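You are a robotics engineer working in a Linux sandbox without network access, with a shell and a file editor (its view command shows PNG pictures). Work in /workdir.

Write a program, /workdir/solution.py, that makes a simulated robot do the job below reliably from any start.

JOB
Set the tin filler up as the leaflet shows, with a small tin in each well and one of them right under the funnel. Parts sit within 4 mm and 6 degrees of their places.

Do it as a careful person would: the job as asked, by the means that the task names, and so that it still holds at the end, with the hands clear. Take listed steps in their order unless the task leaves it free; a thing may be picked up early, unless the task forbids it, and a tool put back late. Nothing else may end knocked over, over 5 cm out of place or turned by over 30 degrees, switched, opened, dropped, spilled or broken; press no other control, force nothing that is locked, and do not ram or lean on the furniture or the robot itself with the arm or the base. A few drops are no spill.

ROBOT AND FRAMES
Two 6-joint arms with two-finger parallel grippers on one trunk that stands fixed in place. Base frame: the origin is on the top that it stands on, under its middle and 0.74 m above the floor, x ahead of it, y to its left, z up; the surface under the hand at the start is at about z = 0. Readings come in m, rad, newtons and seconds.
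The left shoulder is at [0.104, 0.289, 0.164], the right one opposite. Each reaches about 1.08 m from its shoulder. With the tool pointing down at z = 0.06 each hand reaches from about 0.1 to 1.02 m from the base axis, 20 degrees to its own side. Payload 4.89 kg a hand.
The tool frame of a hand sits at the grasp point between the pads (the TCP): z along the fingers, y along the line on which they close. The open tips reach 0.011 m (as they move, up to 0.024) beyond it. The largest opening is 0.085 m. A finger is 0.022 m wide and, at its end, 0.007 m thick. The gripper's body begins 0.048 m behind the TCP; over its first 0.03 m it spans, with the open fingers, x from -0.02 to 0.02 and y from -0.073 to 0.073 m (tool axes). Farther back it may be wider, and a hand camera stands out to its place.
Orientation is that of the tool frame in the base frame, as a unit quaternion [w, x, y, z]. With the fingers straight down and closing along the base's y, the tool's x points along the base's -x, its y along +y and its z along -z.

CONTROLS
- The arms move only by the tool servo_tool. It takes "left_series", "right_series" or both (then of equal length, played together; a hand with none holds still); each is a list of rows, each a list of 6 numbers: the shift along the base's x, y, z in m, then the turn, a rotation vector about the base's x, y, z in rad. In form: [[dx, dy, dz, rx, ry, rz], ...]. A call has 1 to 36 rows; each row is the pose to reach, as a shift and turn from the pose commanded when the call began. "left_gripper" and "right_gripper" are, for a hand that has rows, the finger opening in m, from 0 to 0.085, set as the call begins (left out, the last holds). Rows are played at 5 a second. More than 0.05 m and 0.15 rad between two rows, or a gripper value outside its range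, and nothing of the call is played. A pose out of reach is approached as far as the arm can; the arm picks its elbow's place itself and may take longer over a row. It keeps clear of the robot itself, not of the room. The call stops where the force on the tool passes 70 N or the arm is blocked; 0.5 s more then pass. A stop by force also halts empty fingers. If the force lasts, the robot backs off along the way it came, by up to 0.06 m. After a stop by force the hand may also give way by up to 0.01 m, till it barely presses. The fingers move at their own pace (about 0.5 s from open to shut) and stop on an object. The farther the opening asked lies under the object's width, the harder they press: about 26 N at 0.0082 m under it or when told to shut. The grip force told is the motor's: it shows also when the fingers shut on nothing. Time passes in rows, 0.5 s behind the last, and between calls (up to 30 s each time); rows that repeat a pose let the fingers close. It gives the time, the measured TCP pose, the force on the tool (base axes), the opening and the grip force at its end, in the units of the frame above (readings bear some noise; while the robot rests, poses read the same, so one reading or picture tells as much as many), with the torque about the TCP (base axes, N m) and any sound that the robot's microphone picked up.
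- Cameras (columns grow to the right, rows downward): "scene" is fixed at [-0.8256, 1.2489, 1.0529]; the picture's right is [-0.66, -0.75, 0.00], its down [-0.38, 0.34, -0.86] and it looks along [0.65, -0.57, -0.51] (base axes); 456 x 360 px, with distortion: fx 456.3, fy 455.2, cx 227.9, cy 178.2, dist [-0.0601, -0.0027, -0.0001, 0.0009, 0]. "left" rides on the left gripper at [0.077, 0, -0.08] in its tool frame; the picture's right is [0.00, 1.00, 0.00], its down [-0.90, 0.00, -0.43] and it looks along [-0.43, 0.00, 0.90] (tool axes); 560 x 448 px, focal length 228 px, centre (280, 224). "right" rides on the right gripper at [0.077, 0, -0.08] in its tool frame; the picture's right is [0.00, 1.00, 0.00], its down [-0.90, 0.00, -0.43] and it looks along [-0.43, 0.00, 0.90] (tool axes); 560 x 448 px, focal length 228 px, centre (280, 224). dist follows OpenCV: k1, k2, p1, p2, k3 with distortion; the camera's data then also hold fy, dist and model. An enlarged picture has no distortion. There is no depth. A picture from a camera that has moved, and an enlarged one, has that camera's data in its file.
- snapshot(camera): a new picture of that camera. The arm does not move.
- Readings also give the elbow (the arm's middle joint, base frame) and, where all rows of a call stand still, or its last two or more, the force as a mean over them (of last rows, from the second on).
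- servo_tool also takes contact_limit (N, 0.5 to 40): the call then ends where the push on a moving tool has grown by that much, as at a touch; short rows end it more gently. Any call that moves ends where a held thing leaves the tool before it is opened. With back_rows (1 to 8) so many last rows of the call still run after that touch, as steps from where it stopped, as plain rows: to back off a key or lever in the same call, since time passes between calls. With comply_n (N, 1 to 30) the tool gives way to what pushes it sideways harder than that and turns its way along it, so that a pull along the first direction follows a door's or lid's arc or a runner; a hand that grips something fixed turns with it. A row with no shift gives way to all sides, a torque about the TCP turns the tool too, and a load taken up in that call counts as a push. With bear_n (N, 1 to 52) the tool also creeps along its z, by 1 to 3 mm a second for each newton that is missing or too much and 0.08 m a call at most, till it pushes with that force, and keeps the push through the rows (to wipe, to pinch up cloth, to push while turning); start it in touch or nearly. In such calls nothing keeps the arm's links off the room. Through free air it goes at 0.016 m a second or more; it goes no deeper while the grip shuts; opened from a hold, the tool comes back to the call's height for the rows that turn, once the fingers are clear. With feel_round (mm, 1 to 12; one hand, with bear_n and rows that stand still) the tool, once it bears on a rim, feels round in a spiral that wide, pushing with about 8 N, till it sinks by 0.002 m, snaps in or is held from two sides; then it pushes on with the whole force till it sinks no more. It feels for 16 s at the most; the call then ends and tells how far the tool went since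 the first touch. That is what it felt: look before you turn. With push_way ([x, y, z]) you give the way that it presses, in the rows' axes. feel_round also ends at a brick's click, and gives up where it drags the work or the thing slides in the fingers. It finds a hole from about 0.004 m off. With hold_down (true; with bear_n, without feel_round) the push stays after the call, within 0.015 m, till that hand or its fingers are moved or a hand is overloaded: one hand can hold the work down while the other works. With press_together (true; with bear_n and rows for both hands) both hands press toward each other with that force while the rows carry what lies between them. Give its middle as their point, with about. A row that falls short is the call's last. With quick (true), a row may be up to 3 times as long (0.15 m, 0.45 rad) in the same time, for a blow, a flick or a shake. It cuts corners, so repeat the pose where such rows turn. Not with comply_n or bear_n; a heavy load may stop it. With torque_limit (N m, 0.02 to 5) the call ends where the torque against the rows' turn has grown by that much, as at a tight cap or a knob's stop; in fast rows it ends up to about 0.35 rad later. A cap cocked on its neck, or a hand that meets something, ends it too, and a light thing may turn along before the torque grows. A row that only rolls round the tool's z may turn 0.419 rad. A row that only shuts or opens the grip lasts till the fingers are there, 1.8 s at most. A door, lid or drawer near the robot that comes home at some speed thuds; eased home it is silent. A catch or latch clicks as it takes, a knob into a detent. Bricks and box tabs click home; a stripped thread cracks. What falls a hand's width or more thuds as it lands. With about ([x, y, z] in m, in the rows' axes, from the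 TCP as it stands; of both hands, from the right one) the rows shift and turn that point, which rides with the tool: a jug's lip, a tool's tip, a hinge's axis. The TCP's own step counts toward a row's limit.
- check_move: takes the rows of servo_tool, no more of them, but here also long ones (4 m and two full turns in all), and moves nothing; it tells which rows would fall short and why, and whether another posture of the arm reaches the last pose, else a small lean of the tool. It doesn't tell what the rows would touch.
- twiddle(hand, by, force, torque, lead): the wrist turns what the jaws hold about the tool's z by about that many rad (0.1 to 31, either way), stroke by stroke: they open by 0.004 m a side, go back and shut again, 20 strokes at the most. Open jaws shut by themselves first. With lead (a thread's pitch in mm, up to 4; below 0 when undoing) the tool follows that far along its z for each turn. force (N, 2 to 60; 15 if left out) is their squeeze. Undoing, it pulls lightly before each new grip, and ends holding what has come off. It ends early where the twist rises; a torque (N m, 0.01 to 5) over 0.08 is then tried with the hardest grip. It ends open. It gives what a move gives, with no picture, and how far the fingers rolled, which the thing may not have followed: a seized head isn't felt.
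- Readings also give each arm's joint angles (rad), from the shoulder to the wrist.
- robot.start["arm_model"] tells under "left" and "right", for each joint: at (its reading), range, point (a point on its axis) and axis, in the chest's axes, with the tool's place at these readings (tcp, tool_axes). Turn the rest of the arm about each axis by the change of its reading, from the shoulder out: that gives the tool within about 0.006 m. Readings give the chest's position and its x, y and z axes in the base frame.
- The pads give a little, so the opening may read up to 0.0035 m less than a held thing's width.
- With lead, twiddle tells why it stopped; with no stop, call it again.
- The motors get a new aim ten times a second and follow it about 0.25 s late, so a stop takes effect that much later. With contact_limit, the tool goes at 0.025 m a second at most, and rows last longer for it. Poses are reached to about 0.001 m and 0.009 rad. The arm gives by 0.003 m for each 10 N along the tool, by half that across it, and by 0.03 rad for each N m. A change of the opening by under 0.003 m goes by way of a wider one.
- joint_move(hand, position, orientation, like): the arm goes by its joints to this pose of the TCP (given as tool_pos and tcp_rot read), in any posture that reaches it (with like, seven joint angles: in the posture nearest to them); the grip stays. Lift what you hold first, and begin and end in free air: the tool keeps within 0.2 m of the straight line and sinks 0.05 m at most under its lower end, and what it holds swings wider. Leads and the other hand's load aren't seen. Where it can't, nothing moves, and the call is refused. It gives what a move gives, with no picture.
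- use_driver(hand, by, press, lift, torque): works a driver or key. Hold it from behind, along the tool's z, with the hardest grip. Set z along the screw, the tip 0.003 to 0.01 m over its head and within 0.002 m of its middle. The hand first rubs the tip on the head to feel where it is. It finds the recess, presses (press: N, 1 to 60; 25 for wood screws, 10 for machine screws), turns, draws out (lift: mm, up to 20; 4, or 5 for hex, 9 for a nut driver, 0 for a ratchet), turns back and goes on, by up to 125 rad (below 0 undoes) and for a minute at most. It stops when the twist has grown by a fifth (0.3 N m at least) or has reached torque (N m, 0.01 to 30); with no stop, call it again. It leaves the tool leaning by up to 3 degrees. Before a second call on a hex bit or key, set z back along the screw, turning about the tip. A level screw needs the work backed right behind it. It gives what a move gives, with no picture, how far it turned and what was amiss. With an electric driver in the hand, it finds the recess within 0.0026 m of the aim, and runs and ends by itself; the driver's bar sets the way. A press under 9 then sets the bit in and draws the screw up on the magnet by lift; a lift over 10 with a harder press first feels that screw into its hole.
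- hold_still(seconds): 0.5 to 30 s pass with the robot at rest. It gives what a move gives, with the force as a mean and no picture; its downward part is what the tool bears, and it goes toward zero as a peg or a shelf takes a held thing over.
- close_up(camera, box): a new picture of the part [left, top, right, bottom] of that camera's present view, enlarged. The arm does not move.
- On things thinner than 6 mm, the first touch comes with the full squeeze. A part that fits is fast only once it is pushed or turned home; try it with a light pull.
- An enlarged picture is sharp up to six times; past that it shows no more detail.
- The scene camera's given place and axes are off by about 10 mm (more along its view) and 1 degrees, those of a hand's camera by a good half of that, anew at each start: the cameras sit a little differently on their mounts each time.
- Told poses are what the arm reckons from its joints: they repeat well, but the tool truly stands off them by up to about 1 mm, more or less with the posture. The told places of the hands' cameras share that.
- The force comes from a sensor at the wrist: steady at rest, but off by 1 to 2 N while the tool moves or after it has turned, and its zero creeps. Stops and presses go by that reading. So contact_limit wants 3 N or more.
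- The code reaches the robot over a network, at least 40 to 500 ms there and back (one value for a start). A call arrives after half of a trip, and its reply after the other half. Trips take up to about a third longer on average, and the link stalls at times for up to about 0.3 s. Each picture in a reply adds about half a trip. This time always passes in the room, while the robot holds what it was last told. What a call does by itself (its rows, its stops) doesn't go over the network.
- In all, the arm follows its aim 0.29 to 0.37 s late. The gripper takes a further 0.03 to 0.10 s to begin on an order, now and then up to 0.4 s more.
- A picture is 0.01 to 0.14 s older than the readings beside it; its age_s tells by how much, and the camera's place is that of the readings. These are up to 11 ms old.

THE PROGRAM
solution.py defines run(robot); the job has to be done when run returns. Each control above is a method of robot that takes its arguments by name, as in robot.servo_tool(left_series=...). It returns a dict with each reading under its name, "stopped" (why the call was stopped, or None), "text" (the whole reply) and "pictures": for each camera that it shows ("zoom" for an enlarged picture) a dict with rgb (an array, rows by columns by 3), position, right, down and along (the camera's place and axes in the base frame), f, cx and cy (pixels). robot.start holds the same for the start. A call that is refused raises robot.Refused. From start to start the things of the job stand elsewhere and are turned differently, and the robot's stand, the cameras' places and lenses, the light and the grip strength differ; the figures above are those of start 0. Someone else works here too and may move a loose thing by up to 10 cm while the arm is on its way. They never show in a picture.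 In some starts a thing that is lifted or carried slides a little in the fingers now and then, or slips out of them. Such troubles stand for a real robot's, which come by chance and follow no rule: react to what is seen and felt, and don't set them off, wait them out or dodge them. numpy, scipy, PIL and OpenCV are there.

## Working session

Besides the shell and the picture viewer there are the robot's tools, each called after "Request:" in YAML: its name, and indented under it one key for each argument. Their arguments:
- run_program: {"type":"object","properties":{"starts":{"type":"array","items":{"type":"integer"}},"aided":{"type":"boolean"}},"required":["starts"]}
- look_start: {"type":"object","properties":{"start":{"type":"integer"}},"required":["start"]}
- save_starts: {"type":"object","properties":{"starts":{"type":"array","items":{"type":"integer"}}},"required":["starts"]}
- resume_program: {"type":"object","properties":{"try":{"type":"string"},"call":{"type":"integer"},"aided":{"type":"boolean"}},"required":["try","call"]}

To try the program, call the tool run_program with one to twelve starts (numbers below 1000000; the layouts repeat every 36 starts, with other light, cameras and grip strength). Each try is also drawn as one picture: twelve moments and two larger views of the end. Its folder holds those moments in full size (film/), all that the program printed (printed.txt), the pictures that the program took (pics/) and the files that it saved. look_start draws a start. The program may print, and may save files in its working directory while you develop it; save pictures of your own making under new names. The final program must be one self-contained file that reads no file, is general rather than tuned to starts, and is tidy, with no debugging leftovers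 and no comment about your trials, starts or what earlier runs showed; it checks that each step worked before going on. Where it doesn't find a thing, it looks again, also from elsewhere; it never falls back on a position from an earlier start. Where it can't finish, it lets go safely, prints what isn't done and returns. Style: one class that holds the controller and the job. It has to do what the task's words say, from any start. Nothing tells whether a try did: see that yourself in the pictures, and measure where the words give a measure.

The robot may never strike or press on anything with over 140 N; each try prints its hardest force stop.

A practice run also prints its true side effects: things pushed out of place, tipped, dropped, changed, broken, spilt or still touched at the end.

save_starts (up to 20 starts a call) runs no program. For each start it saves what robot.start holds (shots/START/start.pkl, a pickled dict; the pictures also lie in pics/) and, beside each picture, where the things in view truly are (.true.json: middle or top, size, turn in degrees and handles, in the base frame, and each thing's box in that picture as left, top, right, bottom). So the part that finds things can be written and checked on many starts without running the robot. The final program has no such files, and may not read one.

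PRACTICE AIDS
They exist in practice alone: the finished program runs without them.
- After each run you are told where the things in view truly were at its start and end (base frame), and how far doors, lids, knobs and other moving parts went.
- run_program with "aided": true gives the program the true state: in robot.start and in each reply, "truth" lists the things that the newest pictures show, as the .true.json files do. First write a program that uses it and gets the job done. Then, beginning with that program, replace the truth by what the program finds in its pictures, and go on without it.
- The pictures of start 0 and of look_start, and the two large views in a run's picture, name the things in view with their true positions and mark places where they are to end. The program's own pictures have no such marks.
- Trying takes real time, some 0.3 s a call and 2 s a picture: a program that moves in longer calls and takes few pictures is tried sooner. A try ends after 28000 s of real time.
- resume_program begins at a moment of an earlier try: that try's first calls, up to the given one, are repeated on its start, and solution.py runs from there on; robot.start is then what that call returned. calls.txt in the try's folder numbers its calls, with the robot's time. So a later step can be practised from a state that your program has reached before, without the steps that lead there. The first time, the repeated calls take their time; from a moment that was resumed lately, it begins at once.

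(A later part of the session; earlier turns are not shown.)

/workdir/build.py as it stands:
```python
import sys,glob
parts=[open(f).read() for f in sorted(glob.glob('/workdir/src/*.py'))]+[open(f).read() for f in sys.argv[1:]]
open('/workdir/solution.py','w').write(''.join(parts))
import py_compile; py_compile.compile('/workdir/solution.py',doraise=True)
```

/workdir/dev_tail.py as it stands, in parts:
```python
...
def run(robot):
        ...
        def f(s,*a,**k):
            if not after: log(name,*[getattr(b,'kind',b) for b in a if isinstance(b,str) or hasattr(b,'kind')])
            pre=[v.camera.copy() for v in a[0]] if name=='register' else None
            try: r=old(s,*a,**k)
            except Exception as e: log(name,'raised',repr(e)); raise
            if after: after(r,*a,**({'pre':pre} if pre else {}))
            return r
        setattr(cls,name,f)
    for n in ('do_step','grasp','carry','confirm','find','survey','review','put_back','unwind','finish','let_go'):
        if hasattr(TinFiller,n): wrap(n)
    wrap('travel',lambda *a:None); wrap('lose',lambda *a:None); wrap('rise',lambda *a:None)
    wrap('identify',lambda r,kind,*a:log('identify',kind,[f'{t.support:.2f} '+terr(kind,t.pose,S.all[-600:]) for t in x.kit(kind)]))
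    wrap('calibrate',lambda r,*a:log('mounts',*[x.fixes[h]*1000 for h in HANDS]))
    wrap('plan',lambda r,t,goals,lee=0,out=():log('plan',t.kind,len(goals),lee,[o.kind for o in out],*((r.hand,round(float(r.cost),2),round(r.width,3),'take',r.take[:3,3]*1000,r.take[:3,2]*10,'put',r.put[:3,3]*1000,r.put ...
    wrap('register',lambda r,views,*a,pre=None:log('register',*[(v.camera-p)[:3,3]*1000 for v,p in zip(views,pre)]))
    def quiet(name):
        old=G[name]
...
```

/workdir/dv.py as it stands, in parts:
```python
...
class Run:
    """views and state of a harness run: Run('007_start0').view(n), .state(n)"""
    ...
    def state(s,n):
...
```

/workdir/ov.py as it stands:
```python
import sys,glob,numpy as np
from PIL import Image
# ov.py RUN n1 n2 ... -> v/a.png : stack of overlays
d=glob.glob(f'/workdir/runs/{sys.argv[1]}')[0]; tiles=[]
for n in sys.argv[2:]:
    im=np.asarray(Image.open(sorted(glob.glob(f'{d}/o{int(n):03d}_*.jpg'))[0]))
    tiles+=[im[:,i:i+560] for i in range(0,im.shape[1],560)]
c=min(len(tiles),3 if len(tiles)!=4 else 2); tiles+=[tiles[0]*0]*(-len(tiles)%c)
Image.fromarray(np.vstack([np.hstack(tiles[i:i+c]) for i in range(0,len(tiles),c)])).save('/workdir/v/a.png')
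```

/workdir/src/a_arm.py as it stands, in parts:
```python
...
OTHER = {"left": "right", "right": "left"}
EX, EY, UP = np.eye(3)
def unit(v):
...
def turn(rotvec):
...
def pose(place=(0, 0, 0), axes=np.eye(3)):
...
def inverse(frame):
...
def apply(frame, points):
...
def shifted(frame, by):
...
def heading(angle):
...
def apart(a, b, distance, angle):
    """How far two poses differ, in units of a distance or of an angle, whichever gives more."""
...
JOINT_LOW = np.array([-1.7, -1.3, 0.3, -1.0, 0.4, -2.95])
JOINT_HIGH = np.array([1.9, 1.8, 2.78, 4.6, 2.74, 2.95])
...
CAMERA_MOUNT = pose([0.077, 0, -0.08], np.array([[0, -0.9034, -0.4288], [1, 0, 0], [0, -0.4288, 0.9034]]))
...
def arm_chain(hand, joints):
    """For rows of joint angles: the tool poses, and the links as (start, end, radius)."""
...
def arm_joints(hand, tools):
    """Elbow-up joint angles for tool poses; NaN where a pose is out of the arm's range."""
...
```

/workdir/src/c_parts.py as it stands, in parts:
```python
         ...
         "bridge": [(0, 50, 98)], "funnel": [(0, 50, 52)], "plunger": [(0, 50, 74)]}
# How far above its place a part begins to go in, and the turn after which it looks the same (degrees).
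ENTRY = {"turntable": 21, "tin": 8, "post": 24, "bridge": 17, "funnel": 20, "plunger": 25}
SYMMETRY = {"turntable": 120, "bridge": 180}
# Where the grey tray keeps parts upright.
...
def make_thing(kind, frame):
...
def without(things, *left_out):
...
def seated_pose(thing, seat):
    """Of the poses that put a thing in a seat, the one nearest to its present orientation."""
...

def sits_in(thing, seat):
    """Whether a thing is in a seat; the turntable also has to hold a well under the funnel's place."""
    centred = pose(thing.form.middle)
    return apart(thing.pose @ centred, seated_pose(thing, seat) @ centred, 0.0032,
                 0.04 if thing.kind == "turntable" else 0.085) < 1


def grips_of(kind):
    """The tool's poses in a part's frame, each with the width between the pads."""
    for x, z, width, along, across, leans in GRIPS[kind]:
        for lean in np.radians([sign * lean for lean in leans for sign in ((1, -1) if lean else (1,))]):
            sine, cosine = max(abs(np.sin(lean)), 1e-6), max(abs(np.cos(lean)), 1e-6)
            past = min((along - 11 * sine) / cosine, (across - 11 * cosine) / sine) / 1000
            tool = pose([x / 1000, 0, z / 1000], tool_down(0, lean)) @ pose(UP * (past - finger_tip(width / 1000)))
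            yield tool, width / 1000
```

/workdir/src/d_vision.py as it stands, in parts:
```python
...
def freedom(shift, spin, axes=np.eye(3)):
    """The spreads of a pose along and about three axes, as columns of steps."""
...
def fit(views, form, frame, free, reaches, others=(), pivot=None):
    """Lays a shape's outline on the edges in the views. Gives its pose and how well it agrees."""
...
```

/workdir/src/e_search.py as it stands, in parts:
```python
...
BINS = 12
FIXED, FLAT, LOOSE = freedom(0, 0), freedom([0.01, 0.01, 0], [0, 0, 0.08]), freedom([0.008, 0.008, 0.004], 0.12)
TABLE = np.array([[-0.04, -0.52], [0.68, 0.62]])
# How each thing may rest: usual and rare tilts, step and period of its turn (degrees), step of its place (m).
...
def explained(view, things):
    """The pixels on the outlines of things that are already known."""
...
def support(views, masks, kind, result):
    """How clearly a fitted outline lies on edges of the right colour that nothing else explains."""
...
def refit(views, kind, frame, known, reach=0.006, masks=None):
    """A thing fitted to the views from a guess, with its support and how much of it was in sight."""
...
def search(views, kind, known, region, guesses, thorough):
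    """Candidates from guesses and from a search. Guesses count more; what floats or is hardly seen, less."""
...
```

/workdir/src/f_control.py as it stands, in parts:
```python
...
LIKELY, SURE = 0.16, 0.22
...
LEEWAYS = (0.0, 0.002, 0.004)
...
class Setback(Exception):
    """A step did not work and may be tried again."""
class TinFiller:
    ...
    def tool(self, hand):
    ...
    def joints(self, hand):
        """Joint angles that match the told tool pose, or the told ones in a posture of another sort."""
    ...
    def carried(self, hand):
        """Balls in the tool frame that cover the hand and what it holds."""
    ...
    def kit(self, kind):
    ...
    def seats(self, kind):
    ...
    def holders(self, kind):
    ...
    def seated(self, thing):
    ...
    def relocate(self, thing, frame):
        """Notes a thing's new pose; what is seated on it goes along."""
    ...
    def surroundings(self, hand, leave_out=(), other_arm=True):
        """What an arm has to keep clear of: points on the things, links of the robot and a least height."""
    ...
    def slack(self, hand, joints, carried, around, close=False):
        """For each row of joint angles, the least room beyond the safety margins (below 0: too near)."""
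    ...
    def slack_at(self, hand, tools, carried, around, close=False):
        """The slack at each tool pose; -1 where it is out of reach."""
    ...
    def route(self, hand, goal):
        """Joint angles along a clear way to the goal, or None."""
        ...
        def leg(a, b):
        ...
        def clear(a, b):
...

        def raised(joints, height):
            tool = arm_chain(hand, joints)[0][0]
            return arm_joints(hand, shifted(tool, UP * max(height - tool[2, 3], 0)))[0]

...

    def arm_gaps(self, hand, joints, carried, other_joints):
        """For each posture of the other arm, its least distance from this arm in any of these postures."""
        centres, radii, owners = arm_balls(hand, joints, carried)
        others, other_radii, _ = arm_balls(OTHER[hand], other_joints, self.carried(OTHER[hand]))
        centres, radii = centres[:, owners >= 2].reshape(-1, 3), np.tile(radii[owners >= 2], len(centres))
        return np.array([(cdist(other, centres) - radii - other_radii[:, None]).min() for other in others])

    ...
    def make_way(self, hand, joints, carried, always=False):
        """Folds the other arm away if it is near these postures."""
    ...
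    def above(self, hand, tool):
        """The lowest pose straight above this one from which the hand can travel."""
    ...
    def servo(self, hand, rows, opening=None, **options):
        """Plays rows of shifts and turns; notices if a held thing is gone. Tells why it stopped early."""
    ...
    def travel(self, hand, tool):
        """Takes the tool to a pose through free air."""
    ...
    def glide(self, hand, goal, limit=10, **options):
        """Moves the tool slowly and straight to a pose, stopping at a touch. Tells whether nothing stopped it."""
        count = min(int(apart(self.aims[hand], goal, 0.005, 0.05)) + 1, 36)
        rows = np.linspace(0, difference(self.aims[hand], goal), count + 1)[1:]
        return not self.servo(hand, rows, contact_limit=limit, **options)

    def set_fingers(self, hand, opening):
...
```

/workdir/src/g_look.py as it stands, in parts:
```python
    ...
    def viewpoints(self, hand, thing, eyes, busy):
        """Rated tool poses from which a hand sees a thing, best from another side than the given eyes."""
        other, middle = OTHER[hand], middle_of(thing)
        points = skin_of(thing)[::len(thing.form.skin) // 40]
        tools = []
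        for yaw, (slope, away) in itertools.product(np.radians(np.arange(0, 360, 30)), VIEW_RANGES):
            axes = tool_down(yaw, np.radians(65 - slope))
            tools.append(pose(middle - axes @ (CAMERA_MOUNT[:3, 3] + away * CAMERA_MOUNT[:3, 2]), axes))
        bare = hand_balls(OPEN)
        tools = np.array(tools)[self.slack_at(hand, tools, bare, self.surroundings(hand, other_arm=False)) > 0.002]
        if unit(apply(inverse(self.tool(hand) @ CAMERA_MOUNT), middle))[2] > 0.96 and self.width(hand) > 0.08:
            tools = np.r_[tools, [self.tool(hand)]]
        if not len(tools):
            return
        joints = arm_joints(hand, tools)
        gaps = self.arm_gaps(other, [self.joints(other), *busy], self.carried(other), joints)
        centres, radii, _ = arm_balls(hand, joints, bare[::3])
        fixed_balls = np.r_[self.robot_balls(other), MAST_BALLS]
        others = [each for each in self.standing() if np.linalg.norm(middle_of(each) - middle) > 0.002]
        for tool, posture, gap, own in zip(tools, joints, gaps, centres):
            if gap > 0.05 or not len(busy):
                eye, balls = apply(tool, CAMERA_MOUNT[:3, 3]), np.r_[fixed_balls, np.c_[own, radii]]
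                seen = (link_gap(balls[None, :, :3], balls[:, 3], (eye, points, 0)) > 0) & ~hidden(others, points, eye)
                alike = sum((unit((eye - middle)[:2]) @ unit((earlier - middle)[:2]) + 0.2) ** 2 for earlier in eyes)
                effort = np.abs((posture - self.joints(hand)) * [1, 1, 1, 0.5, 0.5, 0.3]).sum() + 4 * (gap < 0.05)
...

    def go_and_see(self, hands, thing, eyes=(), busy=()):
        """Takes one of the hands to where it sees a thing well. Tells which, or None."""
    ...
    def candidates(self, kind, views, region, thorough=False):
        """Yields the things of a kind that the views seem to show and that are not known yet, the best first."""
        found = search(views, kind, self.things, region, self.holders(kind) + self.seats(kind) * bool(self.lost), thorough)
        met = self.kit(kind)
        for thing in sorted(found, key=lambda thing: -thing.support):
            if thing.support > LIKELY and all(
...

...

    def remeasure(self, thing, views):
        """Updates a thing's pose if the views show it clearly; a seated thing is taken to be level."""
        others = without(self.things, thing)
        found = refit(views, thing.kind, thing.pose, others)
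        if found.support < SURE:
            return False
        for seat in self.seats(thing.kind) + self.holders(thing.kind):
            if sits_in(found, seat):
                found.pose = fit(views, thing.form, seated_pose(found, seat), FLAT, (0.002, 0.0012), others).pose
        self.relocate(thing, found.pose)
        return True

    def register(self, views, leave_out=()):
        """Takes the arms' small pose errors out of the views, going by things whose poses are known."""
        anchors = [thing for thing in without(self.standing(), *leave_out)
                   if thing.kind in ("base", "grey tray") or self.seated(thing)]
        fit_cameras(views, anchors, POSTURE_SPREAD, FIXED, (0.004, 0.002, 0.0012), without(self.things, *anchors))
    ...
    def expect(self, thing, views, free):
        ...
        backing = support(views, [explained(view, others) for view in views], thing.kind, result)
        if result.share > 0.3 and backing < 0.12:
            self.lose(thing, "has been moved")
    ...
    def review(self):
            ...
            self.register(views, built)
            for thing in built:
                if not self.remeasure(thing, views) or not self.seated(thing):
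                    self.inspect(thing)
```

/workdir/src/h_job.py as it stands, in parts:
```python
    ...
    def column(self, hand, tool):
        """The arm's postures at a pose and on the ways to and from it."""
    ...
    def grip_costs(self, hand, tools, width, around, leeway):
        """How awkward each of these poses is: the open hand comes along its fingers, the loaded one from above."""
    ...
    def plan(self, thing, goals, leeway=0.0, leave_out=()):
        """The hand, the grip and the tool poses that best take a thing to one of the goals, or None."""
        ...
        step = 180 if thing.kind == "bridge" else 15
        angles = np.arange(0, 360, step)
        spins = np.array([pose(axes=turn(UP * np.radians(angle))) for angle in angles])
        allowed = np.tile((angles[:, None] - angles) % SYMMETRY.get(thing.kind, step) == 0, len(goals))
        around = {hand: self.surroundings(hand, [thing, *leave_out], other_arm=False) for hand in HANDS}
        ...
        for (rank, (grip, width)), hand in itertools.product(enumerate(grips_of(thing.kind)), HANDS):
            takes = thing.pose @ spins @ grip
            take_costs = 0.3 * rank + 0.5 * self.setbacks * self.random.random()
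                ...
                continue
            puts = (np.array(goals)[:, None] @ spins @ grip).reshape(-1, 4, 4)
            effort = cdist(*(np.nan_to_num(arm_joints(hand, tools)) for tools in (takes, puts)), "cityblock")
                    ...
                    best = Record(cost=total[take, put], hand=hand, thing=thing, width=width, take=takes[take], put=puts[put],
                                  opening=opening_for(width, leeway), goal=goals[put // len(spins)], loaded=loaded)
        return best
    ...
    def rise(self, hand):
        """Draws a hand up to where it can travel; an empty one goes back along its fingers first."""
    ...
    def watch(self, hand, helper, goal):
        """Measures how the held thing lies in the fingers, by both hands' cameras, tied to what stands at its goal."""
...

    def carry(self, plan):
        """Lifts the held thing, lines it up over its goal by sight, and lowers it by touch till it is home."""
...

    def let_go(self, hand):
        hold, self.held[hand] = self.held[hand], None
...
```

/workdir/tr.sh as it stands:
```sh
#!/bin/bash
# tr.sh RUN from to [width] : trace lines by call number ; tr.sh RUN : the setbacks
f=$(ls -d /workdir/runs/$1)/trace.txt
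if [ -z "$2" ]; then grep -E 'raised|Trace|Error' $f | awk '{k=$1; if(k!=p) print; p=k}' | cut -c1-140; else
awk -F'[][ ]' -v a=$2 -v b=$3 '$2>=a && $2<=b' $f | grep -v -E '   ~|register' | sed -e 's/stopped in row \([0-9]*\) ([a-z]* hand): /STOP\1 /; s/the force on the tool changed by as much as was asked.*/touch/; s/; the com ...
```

View /workdir/v/a.png

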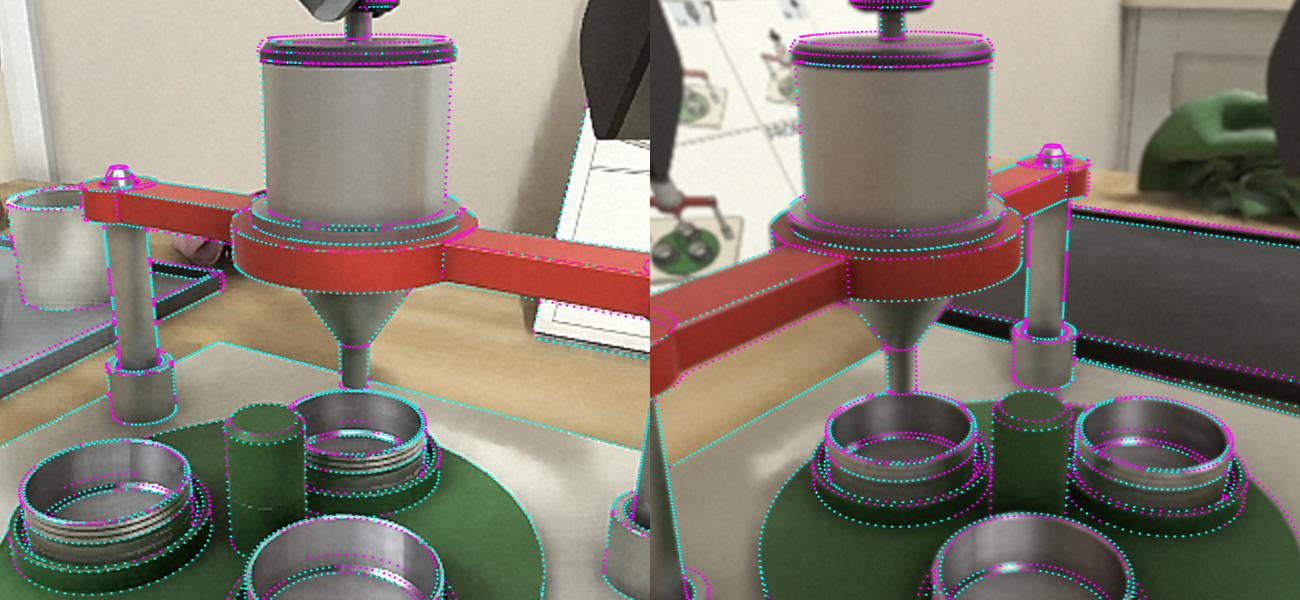

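```bash
cd /workdir && ./tr.sh 010_start4 270 285 170; cat > t11.py <<'E'
from dv import *
def setup(run,n,plan_n):
    R=Run(run); x=R.state(plan_n); t=x.kit('plunger')[0]; t.pose=R.state(n).kit('plunger')[0].pose
    return x,t
for run,n,pn in (('010_start4',281,274),('010_start3',766,759)):
    R=Run(run); n=max(k for k in R.V if k<=n); x=R.state(n); t=x.kit('plunger')[0]
    p=x.plan(t,x.seats('plunger')); h=p.hand; print(h,p.take[:3,3],p.take[:3,2],x.tool(h)[:3,3],x.tool(h)[:3,2],p.put[:3,2])
    x.held[h]=Record(thing=t,width=p.width,opening=p.opening,source=x.tool(h),grip=inverse(x.tool(h))@t.pose); x.robot.minw[h]=p.width; x.now[h+'_width']=p.width; x.robot.now[h+'_width']=p.width
    ar=x.surroundings(h,other_arm=False)
    print(x.slack_at(h,[shifted(x.tool(h),UP*r) for r in np.arange(0,.3,.02)],x.carried(h),ar)*1000)
    x.rise(h); goal=arm_joints(h,x.above(h,p.put))[0]; st=x.joints(h); print(st,goal,x.joints(OTHER[h]))
    print(x.slack_at(h,[shifted(p.put,UP*r) for r in np.arange(0,.3,.02)],x.carried(h),ar)*1000)
    print(x.slack(h,np.linspace(st,goal,20),x.carried(h),x.surroundings(h))*1000)
    for k in range(3): t0=time.time(); print(x.route(h,goal) is not None,time.time()-t0)
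E
python3 t11.py
```

```text
[270 520s] refit funnel [269, 270] sup 0.47 share 1.47 moved [-0.2 -0. 0.3] err[-0.8 0.4 -0.5] T0.2/0
[270 520s] do_step plunger
[270 520s] confirm plunger
[271 527s] . l 23 [-259.4 21. 2.9] {G0.085} lag [-0. -0.4 0.3 -3.8 -4.1 1.3] F [0.7 2.7 0.5] w85.1 g0.0 
[273 531s] . l 14 [-50.4 67. 9.6] {G0.085} lag [-0.3 -0.2 -0.6 -4.2 1.8 -1.6] F [0. 2.3 -0.1] w85.1 g0.0 
[274 531s] refit plunger [272, 274] sup 0.43 share 1.85 moved [0.2 0.2 -0.8] err[0. 0.3 -0.3] T90.1/90
[274 531s] plan plunger 1 0.0 [] right 2.46 0.024 take [6.3 183.8 41. ] [2.7 -4.2 -8.7] put [350.5 72.2 187.2] [7.8 3.8 -5. ]
[274 531s] grasp
[275 535s] . l 12 [-114.5 86.4 402.5] {G0.085} lag [0.4 -0.4 0.1 0.1 4. 5.1] F [0.5 0.9 -0.9] w85.1 g0.1 
[276 539s] . r 15 [-518.4 123.1 -167.6] {G0.085} lag [0.1 0.7 -0.2 -2.2 2.4 -1.3] F [0.2 1.9 -1.8] w85.1 g0.1 
[277 539s] fit plunger [277] sup 0.31 share 0.85 moved [-0.4 -0.4 0. ] err[-0.3 -0.2 -0.3] T90.1/90
[278 543s] . r 15 [-0.3 -0.2 -70. ] {L7, G0.0356} lag [-0.6 -0.4 0.5 0.9 -0.8 -0.7] F [0.4 0. 0.2] w36.0 g0.1 
[279 543s] fit plunger [279] sup 0.32 share 0.85 moved [-0.1 -0.2 0. ] err[-0.4 -0.4 -0.3] T90.1/90
[280 546s] . r 8 [10.6 -17. -34.5] {L7, G0.0356} lag [0.5 0.2 -0.2 0.5 1.5 -0.5] F [-0.2 0.3 -0.5] w36.0 g0.0 
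[281 546s] fit plunger [281] sup 0.28 share 0.84 moved [0.2 0.1 0. ] err[-0.2 -0.3 -0.3] T90.1/90
[282 547s] . r 1 [0.2 0.2 0. ] {L7, G0.0356} lag [0.3 0.2 -0.2 0.5 1.5 -0.5] F [0.1 -0.1 0. ] w36.0 g0.0 
[283 548s] . r 3 [0. 0. 0.] {G0.0146} lag [0.1 0. 0. 0. 0. 0. ] F [-0.3 -0.4 0.2] w24.1 g23.6 
[283 548s] carry
[284 552s] . r 17 [-0.3 -0.4 80.1] {L18} lag [-0.5 -0.1 -0.1 -1.2 -3.3 1.1] F [0.3 0.3 -0.6] w24.1 g23.5 
[285 555s] . l 3 [0.1 -0.1 -0.1] {G0.085} lag [0.1 -0.1 -0.1 -0. 0.7 1.1] F [0.1 0.3 0. ] w85.1 g0.1 
[285 555s] travel raised Setback('the right arm finds no clear way')
[285 555s] carry raised Setback('the right arm finds no clear way')
[285 555s] do_step raised Setback('the right arm finds no clear way')
[285 555s] put_back right
right [0.0058 0.1831 0.041 ] [ 0.2704 -0.4225 -0.8651] [0.0058 0.1825 0.0409] [ 0.2763 -0.4237 -0.8626] [ 0.78    0.3764 -0.5   ]
[-72.3825 -52.3825 -32.3825 -12.3825   7.6175  21.3401  22.3973  23.4914  24.6039  25.7178  26.819   27.8958  28.9404  29.9489  30.9229]
[ 1.5521  0.616   1.3124  1.4766  1.859  -0.5223] [0.9926 0.1869 2.2409 3.4054 2.0348 0.2931] [ 1.5061 -0.5481  1.349   0.7995  1.5723  0.0018]
[-18.7836 -18.8402 -11.7325   2.2615   2.7449   3.2184   7.9833  45.3363  45.3363  45.3363  45.3363  45.3363  45.3363  45.3363  45.3363]
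[  7.9651   2.6386  -1.7138  -4.6273  -5.9426  -5.6729  -9.4095 -12.2476 -13.7497 -13.8879 -12.6402  -9.9917  -9.1237  -2.9073   6.3868   3.3778  -9.3913 -19.5215
 -13.6449   2.2615]
False 1.571556568145752
False 1.7659757137298584
False 1.521369457244873
right [0.0803 0.0715 0.0275] [ 0.3388 -0.6607 -0.6699] [0.0803 0.0719 0.0274] [ 0.3373 -0.6604 -0.6709] [ 0.947   0.1904 -0.2588]
[-74.6888 -54.6888 -34.6888 -14.6888   5.3112  23.8474  30.0968  30.8602  31.6613  32.4994  33.3734  34.2825  32.8121  30.3738  27.6369]
[ 1.4579  0.554   1.5179  1.3273  1.9928 -0.4191] [1.0686 0.2701 2.3939 3.841  2.4014 0.2977] [ 1.4931 -0.5525  1.3511  0.7998  1.5665 -0.0055]
[-18.8397 -18.9109 -12.3816   1.7912   2.224    2.7401   7.1026  25.9589  25.9589  25.9589  25.9589  25.9589  25.9589  25.9589  25.9589]
[  4.9278  -7.2615 -17.695  -28.0827 -35.3398 -39.483  -40.5651 -38.6743 -33.9329 -26.6749 -26.2211 -23.4639 -18.4645 -11.3055 -17.37   -13.4791 -15.4687 -18.8696
 -12.4246   2.0427]
False 2.3414599895477295
True 2.3682844638824463
False 2.5385918617248535
```

```bash
cd /workdir && python3 - <<'E'
f='src/f_control.py'
s=open(f).read(); i=s.index('        def raised(joints, height):'); j=s.index('    def arm_gaps')
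s=s[:i]+'''        def offshoots():
            """Stops for two trees of ways, from the start and from the goal: first above both, then at random."""
            yield 0, trees[0][0], start
            for height, side in itertools.product((0.14, 0.18, 0.23, 0.3, 0.38, 0.46), (0, 1)):
                tool = arm_chain(hand, trees[side][0][0])[0][0]
                if height > tool[2, 3]:
                    yield side, trees[side][0], arm_joints(hand, shifted(tool, UP * (height - tool[2, 3])))[0]
            for side in (0, 1) * 250:
                way, across = (tree[self.random.integers(len(tree))] for tree in (trees[side], trees[1 - side]))
                stop = way[-1] + (across[-1] - way[-1]) * self.random.random(6) + 0.5 * self.random.normal(size=6)
                yield side, way, np.clip(way[-1] + (stop - way[-1]) * self.random.uniform(0.15, 1), JOINT_LOW, JOINT_HIGH)

        trees = [[start]], [[goal]]
        for side, way, stop in offshoots():
            if not np.isnan(stop).any() and clear(way[-1], stop):
                trees[side].append(way + [stop])
                for rest in sorted(trees[1 - side], key=lambda rest: len(leg(stop, rest[-1])) - 10 * min(len(rest), 2))[:3]:
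                    if clear(stop, rest[-1]):
                        return straightened((way + [stop] + rest[::-1])[::1 - 2 * side])
        return None

'''+s[j:]
s=s.replace('''        def offshoots():''','''        def straightened(stops):
            last = next(index for index in range(len(stops) - 1, 0, -1) if index == 1 or clear(stops[0], stops[index]))
            return np.r_[leg(stops[0], stops[last]), straightened(stops[last:]) if stops[last + 1:] else [goal]]

        def offshoots():''')
open(f,'w').write(s)
E
sed -i 's/for k in range(3): t0=time.time(); print(x.route(h,goal) is not None,time.time()-t0)/for k in range(6): t0=time.time(); w=x.route(h,goal); print(w is not None and len(w),round(time.time()-t0,1),end="; ")/' t11.py; python3 t11.py | grep ';'
```

```text
119 0.3; 119 0.3; 119 0.3; 119 0.3; 119 0.3; 119 0.3; right [0.0803 0.0715 0.0275] [ 0.3388 -0.6607 -0.6699] [0.0803 0.0719 0.0274] [ 0.3373 -0.6604 -0.6709] [ 0.947   0.1904 -0.2588]
126 0.4; 126 0.4; 126 0.4; 126 0.4; 126 0.4; 126 0.4; 
```

```bash
cd /workdir && cat > ed.py <<'E'
def sub(f,a,b):
    f=f if '.' in f else [g for g in __import__('glob').glob('/workdir/src/'+f+'_*.py')][0]
    s=open(f).read(); assert s.count(a)==1,(f,s.count(a),a); open(f,'w').write(s.replace(a,b))
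def span(f,a,z,b):
    f=f if '.' in f else [g for g in __import__('glob').glob('/workdir/src/'+f+'_*.py')][0]
    s=open(f).read(); i=s.index(a); j=s.index(z,i+1); open(f,'w').write(s[:i]+b+s[j:])
E
python3 - <<'E'
from ed import *
sub('c','''# How far above its place a part begins to go in, and the turn after which it looks the same (degrees).
ENTRY = {"turntable": 21, "tin": 8, "post": 24, "bridge": 17, "funnel": 20, "plunger": 25}
''','''# How far above its place a part's close fit begins, how deep a tip goes in, and after which turn a part looks the same.
ENTRY = {"turntable": 21, "tin": 8, "post": 24, "bridge": 17, "funnel": 20, "plunger": 25}
DEPTH = {**ENTRY, "funnel": 58, "plunger": 84}
''')
span('c','def sits_in','def grips_of','''def sits_in(thing, seat, looseness=1.0):
    """Whether a thing is in a seat; the turntable also has to hold a well under the funnel's place."""
    centred = pose(thing.form.middle)
    return apart(thing.pose @ centred, seated_pose(thing, seat) @ centred, 0.0032,
                 0.04 if thing.kind == "turntable" else 0.085) < looseness


def spins(step):
    """Turns about a part's own axis, in steps of so many degrees."""
    return np.array([pose(axes=turn(UP * angle)) for angle in np.radians(np.arange(0, 360, step))])


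''')
sub('e','''FIXED, FLAT, LOOSE = freedom(0, 0), freedom([0.01, 0.01, 0], [0, 0, 0.08]), freedom([0.008, 0.008, 0.004], 0.12)
''','''FIXED, SNUG = freedom(0, 0), freedom([0.0012, 0.0012, 0.0003], [0, 0, 0.04])
FLAT, LOOSE = freedom([0.01, 0.01, 0], [0, 0, 0.08]), freedom([0.008, 0.008, 0.004], 0.12)
''')
span('g','    def remeasure','    def register','''    def remeasure(self, thing, views):
        """Updates a thing's pose if the views show it clearly; level in its seat, if that fits about as well."""
        others = without(self.things, thing)
        masks = [explained(view, others) for view in views]
        found = refit(views, thing.kind, thing.pose, others, masks=masks)
        if found.support < SURE:
            return False
        for seat in self.seats(thing.kind) + self.holders(thing.kind):
            if sits_in(found, seat, 2.5):
                home = fit(views, thing.form, seated_pose(found, seat), SNUG, (0.002, 0.0012), others)
                if sits_in(found, seat) or support(views, masks, thing.kind, home) > 0.8 * found.support:
                    found.pose = shifted(home.pose, UP * (seat - home.pose)[2, 3])
        self.relocate(thing, found.pose)
        return True

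''')
sub('g','''            for thing in built:
                if not self.remeasure(thing, views) or not self.seated(thing):
''','''            for thing in sorted(built, key=lambda thing: thing.kind == "post"):
                bears_bridge = thing.kind == "post" and any(map(self.seated, self.kit("bridge")))
                if not bears_bridge and not (self.remeasure(thing, views) and self.seated(thing)):
''')
sub('g','''            if gap > 0.05 or not len(busy):
                eye, balls = apply(tool, CAMERA_MOUNT[:3, 3]), np.r_[fixed_balls, np.c_[own, radii]]
''','''            eye, balls = apply(tool, CAMERA_MOUNT[:3, 3]), np.r_[fixed_balls, np.c_[own, radii]]
            if (gap > 0.05 or not len(busy)) and all(unit(eye - middle) @ unit(earlier - middle) < 0.95 for earlier in eyes):
''')
sub('g','''        found = search(views, kind, self.things, region, self.holders(kind) + self.seats(kind) * bool(self.lost), thorough)
''','''        last = [thing.pose for thing in self.lost if thing.kind == kind][-1:]
        found = search(views, kind, self.things, region, self.holders(kind) + self.seats(kind) * bool(self.lost) + last, thorough)
''')
sub('f','''        return not self.servo(hand, rows, contact_limit=limit, **options)
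''','''        touched = self.servo(hand, rows, contact_limit=limit, **options)
        if not touched and apart(self.tool(hand), goal, 0.008, 0.05) > 1:
            raise Setback(f"the {hand} arm fell short")
        return not touched
''')
sub('h','''        angles = np.arange(0, 360, step)
        spins = np.array([pose(axes=turn(UP * np.radians(angle))) for angle in angles])
''','''        angles = np.arange(0, 360, step)
''')
sub('h','takes = thing.pose @ spins @ grip','takes = thing.pose @ spins(step) @ grip')
sub('h','[:, None] @ spins @ grip','[:, None] @ spins(step) @ grip')
sub('h','put // len(spins)','put // len(angles)')
span('h','    def carry(self','    def let_go','''    def home_pose(self, plan, rise=0.0):
        """The tool's pose that has the held thing at its goal, or this much above it."""
        return shifted(seated_pose(plan.thing, plan.goal), UP * rise) @ inverse(self.held[plan.hand].grip)

    def bring(self, plan):
        """Takes the held thing high over its goal, and the other hand to where it can watch. Tells that hand, or None."""
        hand, thing = plan.hand, plan.thing
        self.rise(hand)
        self.make_way(hand, self.column(hand, plan.put), self.carried(hand))
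        self.travel(hand, self.above(hand, shifted(plan.put, UP * (DEPTH[thing.kind] / 1000 + 0.01))))
        return self.go_and_see([OTHER[hand]], make_thing(thing.kind, shifted(plan.goal, UP * 0.025)),
                               [apply(plan.put, CAMERA_MOUNT[:3, 3])], self.column(hand, plan.put))

    def replan(self, plan):
        """Chooses the hand's last pose anew for a thing that has moved in the fingers."""
        hand, grip = plan.hand, self.held[plan.hand].grip
        puts = self.home_pose(plan) @ grip @ spins(SYMMETRY.get(plan.thing.kind, 15)) @ inverse(grip)
        costs = self.grip_costs(hand, puts, plan.width, self.surroundings(hand, other_arm=False), LEEWAYS[-1])
        costs += [apart(put, plan.put, 1, 1) for put in puts]
        if costs.min() == np.inf:
            raise Setback(f"a {plan.thing.kind} lies askew in the fingers")
        plan.put = puts[costs.argmin()]

    def line_up(self, plan, helper, hover):
        """Steers the held thing by sight till it hangs just over its goal. Tells the hand that watches."""
        hand = plan.hand
        for _ in range(6):
            self.watch(hand, helper, plan.goal)
            if apart(self.tool(hand), self.home_pose(plan, hover), 0.002, 0.03) < 1:
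                return helper
            if apart(plan.put, self.home_pose(plan), 0.015, 0.12) > 1:
                self.replan(plan)
                helper = self.bring(plan)
                continue
            level = self.home_pose(plan, max((self.tool(hand) - self.home_pose(plan))[2, 3], hover))
            if apart(self.tool(hand), level, 0.004, 0.04) > 1:
                self.glide(hand, level)
            self.glide(hand, self.home_pose(plan, hover))
        raise Setback(f"a {plan.thing.kind} does not line up with its place")

    def carry(self, plan):
        """Takes the held thing to its goal and lowers it by touch till it is home. Tells the hand that watches."""
        hand, hover = plan.hand, ENTRY[plan.thing.kind] / 1000 + 0.006
        helper = self.bring(plan)
        for attempt in range(4):
            helper = self.line_up(plan, helper, hover)
            bottom = shifted(self.home_pose(plan), 0.0015 * (attempt > 1) * heading(self.random.uniform(0, 2 * np.pi)))
            self.glide(hand, shifted(bottom, (hover - 0.003) * UP))
            for limit, tolerance in ((5, 0.0015), (14, 0.0035)):
                self.glide(hand, shifted(bottom, -0.002 * UP), limit)
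                short = self.tool(hand)[2, 3] - bottom[2, 3]
                if short < tolerance:
                    return helper
            self.glide(hand, shifted(self.tool(hand), UP * (hover - short)), 25)
        raise Setback(f"a {plan.thing.kind} does not go into its place")

''')
sub('dev_tail.py',"'finish','let_go'","'finish','let_go','replan'")
E
python3 build.py dev_tail.py; ./tr.sh 010_start2;  ./tr.sh 010_start3 640 648 150
```

```text
[81 189s c80] lose raised Setback('a tin has been moved')
[362 875s c176] lose raised Setback('a post has been moved')
[399 984s c215] lose raised Setback('a post has been moved')
[640 1510s] fit funnel [640] sup 0.38 share 0.97 moved [0. -0.1 0. ] err[0.6 -0.1 -0.1] T85.0/85
[641 1512s] . r 1 [0.1 -0.1 -0. ] {L7, G0.068} lag [0.1 -0.2 -0. -0.1 1.9 0.2] F [-0.1 0.1 0.1] w68.0 g0.0 
[642 1513s] . r 3 [0. 0. 0.] {G0.047} lag [0. 0.1 0.3 -0.1 -2. 0. ] F [0. -0.4 0.3] w54.7 g29.9 
[642 1513s] carry
[643 1519s] . r 26 [-0.1 -0. 129.8] {L18} lag [-0.1 0.3 -0.3 0.3 0.6 -0.4] F [0.1 0.3 -1.7] w54.7 g29.7 
[644 1527s] . r 31 [180.3 -14.7 47.1] {} lag [-0.2 0.4 0.3 -0.9 -0.2 0.3] F [3.2 4.4 -2.5] w54.7 g29.7 
[645 1529s] . r 8 [4.4 -45.2 9.7] {} lag [-0. -1.1 -0.1 1.6 1.1 0.2] F [4.2 5.4 -4. ] w54.7 g29.7 
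[646 1534s] . l 14 [317.1 -102.2 -329.9] {G0.085} lag [0.1 1.2 0.4 -0.7 -0.2 0.4] F [-0.5 2. -3.2] w85.1 g0.1 
[648 1534s] lose raised Setback('a turntable has been moved')
[648 1534s] carry raised Setback('a turntable has been moved')
[648 1534s] do_step raised Setback('a turntable has been moved')
[648 1534s] put_back right
```

```bash
cd /workdir && grep -E '^\[648 ' runs/010_start3/trace.txt | cut -c1-200; ./tr.sh 010_start2 352 362 150;  ./tr.sh 010_start2 390 399 150; grep -h -E '   ~ (base|turntable)' runs/010*/trace.txt runs/009*/trace.txt | awk '{for(i=1;i<=NF;i++) if($i=="sup" && $(i+1)<0.2) print $5,$(i+1),$(i+3)}' | sort | uniq -c | tr '\n' ';'; python3 ov.py 010_start2 362 399
```

```text
[648 1534s c460]    ~ base [647, 648] sup 0.30 share 0.31 moved [0. 0. 0.] err[-0.7  0.6  1.2] T0.0/0 Y-93.6/-94.0
[648 1534s c460]    ~ turntable [647, 648] sup 0.11 share 0.36 moved [0. 0. 0.] err[-0.5  0.6 -0. ] T0.0/0 Y26.7/27.0
[648 1534s c460] lose raised Setback('a turntable has been moved')
[648 1534s c460] register raised Setback('a turntable has been moved')
[648 1534s c460] carry raised Setback('a turntable has been moved')
[648 1534s c460] do_step raised Setback('a turntable has been moved')
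[648 1534s c460] put_back right
[352 844s] . l 7 [33.7 -41.7 -24.7] {G0.085} lag [-0.4 0.2 -0.6 -2.8 -2.7 0.3] F [0.4 1.1 -1. ] w85.3 g0.1 
[354 847s] . r 6 [-26.5 -133.2 -44.1] {G0.085} lag [0. -0.7 0.1 -1. 3.1 -0.4] F [-1.9 1.1 0.5] w84.8 g0.0 
[355 847s] refit post [353, 355] sup 0.40 share 1.05 moved [0.6 -0.9 0.5] err[1.6 0.2 -3.6] T0.3/0
[355 847s] plan post 1 0.0 [] none
[355 847s] plan post 2 0.0 [] none
[355 847s] plan post 21 0.0 [] none
[355 847s] plan post 1 0.002 [] none
[355 847s] plan post 2 0.002 [] none
[355 847s] plan post 21 0.002 [] none
[355 847s] plan post 1 0.004 [] right 9.96 0.016 take [381.6 -58.6 95.5] [7. -0.5 -7.1] put [378.5 -59.1 99.1] [7.1 -0. -7.1]
[355 847s] grasp
[356 863s] . l 15 [-289.5 272.7 380.7] {G0.085} lag [0.4 -1.1 0.4 4.1 -0.2 2.9] F [-0.2 1.2 -1.6] w85.3 g0.0 
[357 869s] . r 24 [-85.2 69. -32.9] {G0.085} lag [-0.3 0.5 0.2 -1.4 5.6 1.2] F [1.4 -1. 1.2] w84.8 g0.0 
[358 869s] fit post [358] sup 0.22 share 0.51 moved [-2.6 0.2 0. ] err[-1.1 0.4 -3.6] T0.3/0
[359 871s] . r 4 [-0.7 0.1 -20. ] {L7, G0.022} lag [-0.1 0.3 0. 0.8 -0.4 -1.4] F [-0.1 -0.2 -0.1] w21.5 g0.0 
[360 871s] fit post [360] sup 0.17 share 0.55 moved [1.1 -0.3 0. ] err[2.1 -0. -3.6] T0.3/0
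[361 875s] . r 9 [28.2 -2.1 -28.3] {L7, G0.022} lag [1.1 -0.6 -0.1 0.3 0.2 0.1] F [-2.5 0.1 -0.6] w21.5 g0.0 
[362 875s] fit post [362] sup 0.10 share 0.56 moved [2.2 -0.3 0. ] err[1.4 -0.3 -3.6] T0.3/4
[362 875s] lose raised Setback('a post has been moved')
[362 875s] grasp raised Setback('a post has been moved')
[362 875s] do_step raised Setback('a post has been moved')
[390 956s] . r 6 [-32.2 -77.1 -71.8] {G0.085} lag [-0.4 -0.1 -0.1 -1.9 1.9 7.1] F [-0.6 0.8 -0.6] w85.3 g0.1 
[392 962s] . r 18 [133.8 -0. -0. ] {G0.085} lag [0.7 0.6 0.3 1.7 4.6 -3.4] F [-4.2 2.6 -0.8] w85.3 g0.0 
[393 962s] refit post [391, 393] sup 0.38 share 1.03 moved [0.2 -0.2 0.5] err[2.1 0.6 -5.7] T0.3/0
[393 962s] plan post 1 0.0 [] none
[393 962s] plan post 2 0.0 [] none
[393 962s] plan post 21 0.0 [] none
[393 962s] plan post 1 0.002 [] none
[393 962s] plan post 2 0.002 [] none
[393 962s] plan post 21 0.002 [] none
[393 962s] plan post 1 0.004 [] left 10.08 0.016 take [381.2 -59.9 93.5] [7. 0.1 -7.1] put [379.3 -60.1 99.1] [7.1 0. -7.1]
[393 962s] grasp
[394 978s] . l 13 [-12.1 -173.5 -104.4] {G0.085} lag [0.2 0.3 0.4 -7.2 0.9 1.7] F [0.3 0.9 -0.7] w85.3 g0.0 
[395 978s] fit post [395] sup 0.21 share 0.58 moved [-1.6 -0.9 0. ] err[0.5 -0.4 -5.7] T0.3/0
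[396 981s] . l 4 [-0.3 -0.7 -19.9] {L7, G0.022} lag [-0.5 -0.2 -0.5 5.7 4.6 -1.3] F [0.2 -0.6 -0.7] w21.5 g0.1 
[397 981s] fit post [397] sup 0.16 share 0.56 moved [-1.7 -0.3 0. ] err[0.1 -0.6 -5.7] T0.3/0
[398 984s] . l 8 [27.9 0.4 -28.5] {L7, G0.022} lag [0.6 -0.6 -0.2 0.4 1.2 -0.3] F [-0.4 -0.2 0.1] w21.5 g0.0 
[399 984s] fit post [399] sup 0.10 share 0.53 moved [1.6 -0.1 0. ] err[1.1 -0.7 -5.7] T0.3/2
[399 984s] lose raised Setback('a post has been moved')
[399 984s] grasp raised Setback('a post has been moved')
[399 984s] do_step raised Setback('a post has been moved')
     17 base 0.00 0.00;      1 base 0.06 0.03;      1 base 0.07 0.07;      1 base 0.07 0.17;      1 base 0.11 0.07;      1 base 0.11 0.09;      1 base 0.12 0.08;      1 base 0.17 0.10;      1 base 0.17 0.11;      1 base 0.17 0.12;      1 base 0.17 0.19;      1 base 0.18 0.11;      1 base 0.18 0.20;      1 base 0.19 0.12;      1 base 0.19 0.13;      1 base 0.19 0.45;     21 turntable 0.00 0.00;      1 turntable 0.02 0.02;      1 turntable 0.04 0.04;      1 turntable 0.04 0.06;      1 turntable 0.06 0.04;      1 turntable 0.07 0.06;      1 turntable 0.08 0.06;      1 turntable 0.09 0.07;      1 turntable 0.09 0.48;      1 turntable 0.10 0.10;      1 turntable 0.11 0.15;      1 turntable 0.11 0.36;      1 turntable 0.14 0.23;      1 turntable 0.14 0.26;      1 turntable 0.14 0.29;      1 turntable 0.14 0.31;      1 turntable 0.14 0.39;      1 turntable 0.15 0.34;      1 turntable 0.15 0.37;      2 turntable 0.16 0.23;      1 turntable 0.16 0.37;      1 turntable 0.16 0.49;      1 turntable 0.17 0.27;      1 turntable 0.17 0.29;      1 turntable 0.17 0.32;      1 turntable 0.17 0.33;      1 turntable 0.17 0.37;      1 turntable 0.17 0.48;      2 turntable 0.17 0.53;      1 turntable 0.17 0.58;      1 turntable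 0.17 0.67;      1 turntable 0.17 0.70;      1 turntable 0.18 0.23;      1 turntable 0.18 0.32;      2 turntable 0.18 0.33;      1 turntable 0.18 0.41;      1 turntable 0.18 0.42;      1 turntable 0.18 0.44;      1 turntable 0.18 0.93;      1 turntable 0.19 0.18;      1 turntable 0.19 0.22;      1 turntable 0.19 0.25;      1 turntable 0.19 0.27;      1 turntable 0.19 0.28;      1 turntable 0.19 1.04;      1 turntable 0.19 1.13;
```

View /workdir/v/a.png

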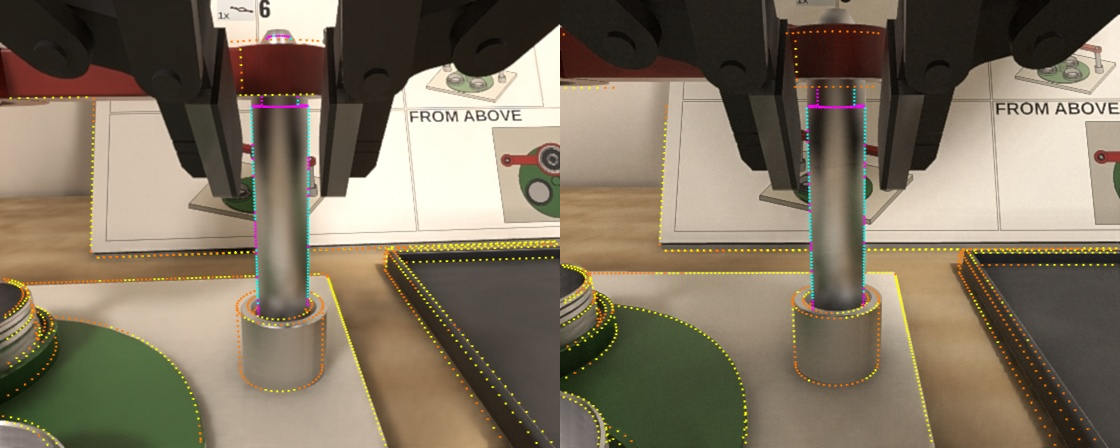

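```bash
cd /workdir && grep -h -B1 -E "lose raised.*has been moved" runs/0{08,09,10}*/trace.txt | grep -v -E 'raised|^--' | cut -c1-140; echo; awk '/\] grasp/{g=1} /\] carry/{g=0} g&&/\] fit /{for(i=1;i<=NF;i++) if($i=="sup" && $(i+1)<0.2) print $5,$(i+1),$(i+3)}' runs/0{08,09,10}*/trace.txt | tr '\n' ';'
```

```text
[78 162s c91] fit tin [78] sup 0.03 share 0.93 moved [-4.6  3.6  0. ] err[-82.7  29.7  -2. ] T1.9/0
[267 520s c137]    ~ turntable [266, 267] sup 0.09 share 0.48 moved [0. 0. 0.] err[-1.1  0.1 -0. ] T0.0/0 Y128.9/9.0
[80 182s c83] fit tin [80] sup 0.00 share 1.00 moved [-1.8  0.2  0. ] err[-63.8   1.8   0. ] T0.0/0
[81 189s c80] fit tin [81] sup 0.01 share 1.00 moved [0.4 0.2 0. ] err[58.5 22.2  0. ] T0.0/0
[362 875s c176] fit post [362] sup 0.10 share 0.56 moved [ 2.2 -0.3  0. ] err[ 1.4 -0.3 -3.6] T0.3/4
[399 984s c215] fit post [399] sup 0.10 share 0.53 moved [ 1.6 -0.1  0. ] err[ 1.1 -0.7 -5.7] T0.3/2
[109 234s c92] fit tin [109] sup 0.02 share 1.00 moved [ 0.4 -2.5  0. ] err[-52.9 -29.    0. ] T0.0/0
[648 1534s c460]    ~ turntable [647, 648] sup 0.11 share 0.36 moved [0. 0. 0.] err[-0.5  0.6 -0. ] T0.0/0 Y26.7/27.0

post 0.13 0.14;plunger 0.18 0.94;plunger 0.19 0.75;tin 0.03 0.93;post 0.19 0.16;tin 0.00 1.00;tin 0.01 1.00;post 0.17 0.55;post 0.10 0.56;post 0.16 0.56;post 0.10 0.53;tin 0.02 1.00;post 0.14 0.56;bridge 0.19 0.98;bridge 0.19 0.75;bridge 0.14 0.73;funnel 0.19 0.77;post 0.18 0.46;post 0.14 0.45;funnel 0.19 0.87;funnel 0.19 1.00;
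```

```bash
cd /workdir && python3 - <<'E'
from ed import *
sub('g','if result.share > 0.3 and backing < 0.12:','if result.share > 0.3 and backing < 0.14 * result.share / (result.share + 0.4):')
E
python3 build.py dev_tail.py; python3 t6.py 0 10 11
```

```text
0 19 turn:r0.4 tin:l0.4 tin:l0.3 tin:l1.1 post:l1.4/48,45 post:l1.0/44,45 brid:l1.4 plun:l8.7/33,90>SPARE0 funn:r2.1/36,60 plun:l0.5/45,45
10 20 turn:r0.7 tin:l0.4 tin:l1.1 tin:l0.5 funn:l2.3/33,45>SPARE0 post:r0.8/44,45 post:r1.3/45,45 brid:l0.4 funn:l0.2 plun:r2.1/31,60
11 19 turn:r0.6 tin:l0.3 tin:l1.0 tin:l0.8 funn:l1.3/27,45>SPARE0 post:l1.3/48,45 post:r1.2/45,45 brid:l3.2/11,15 funn:l0.2 plun:l6.5/33,75
```

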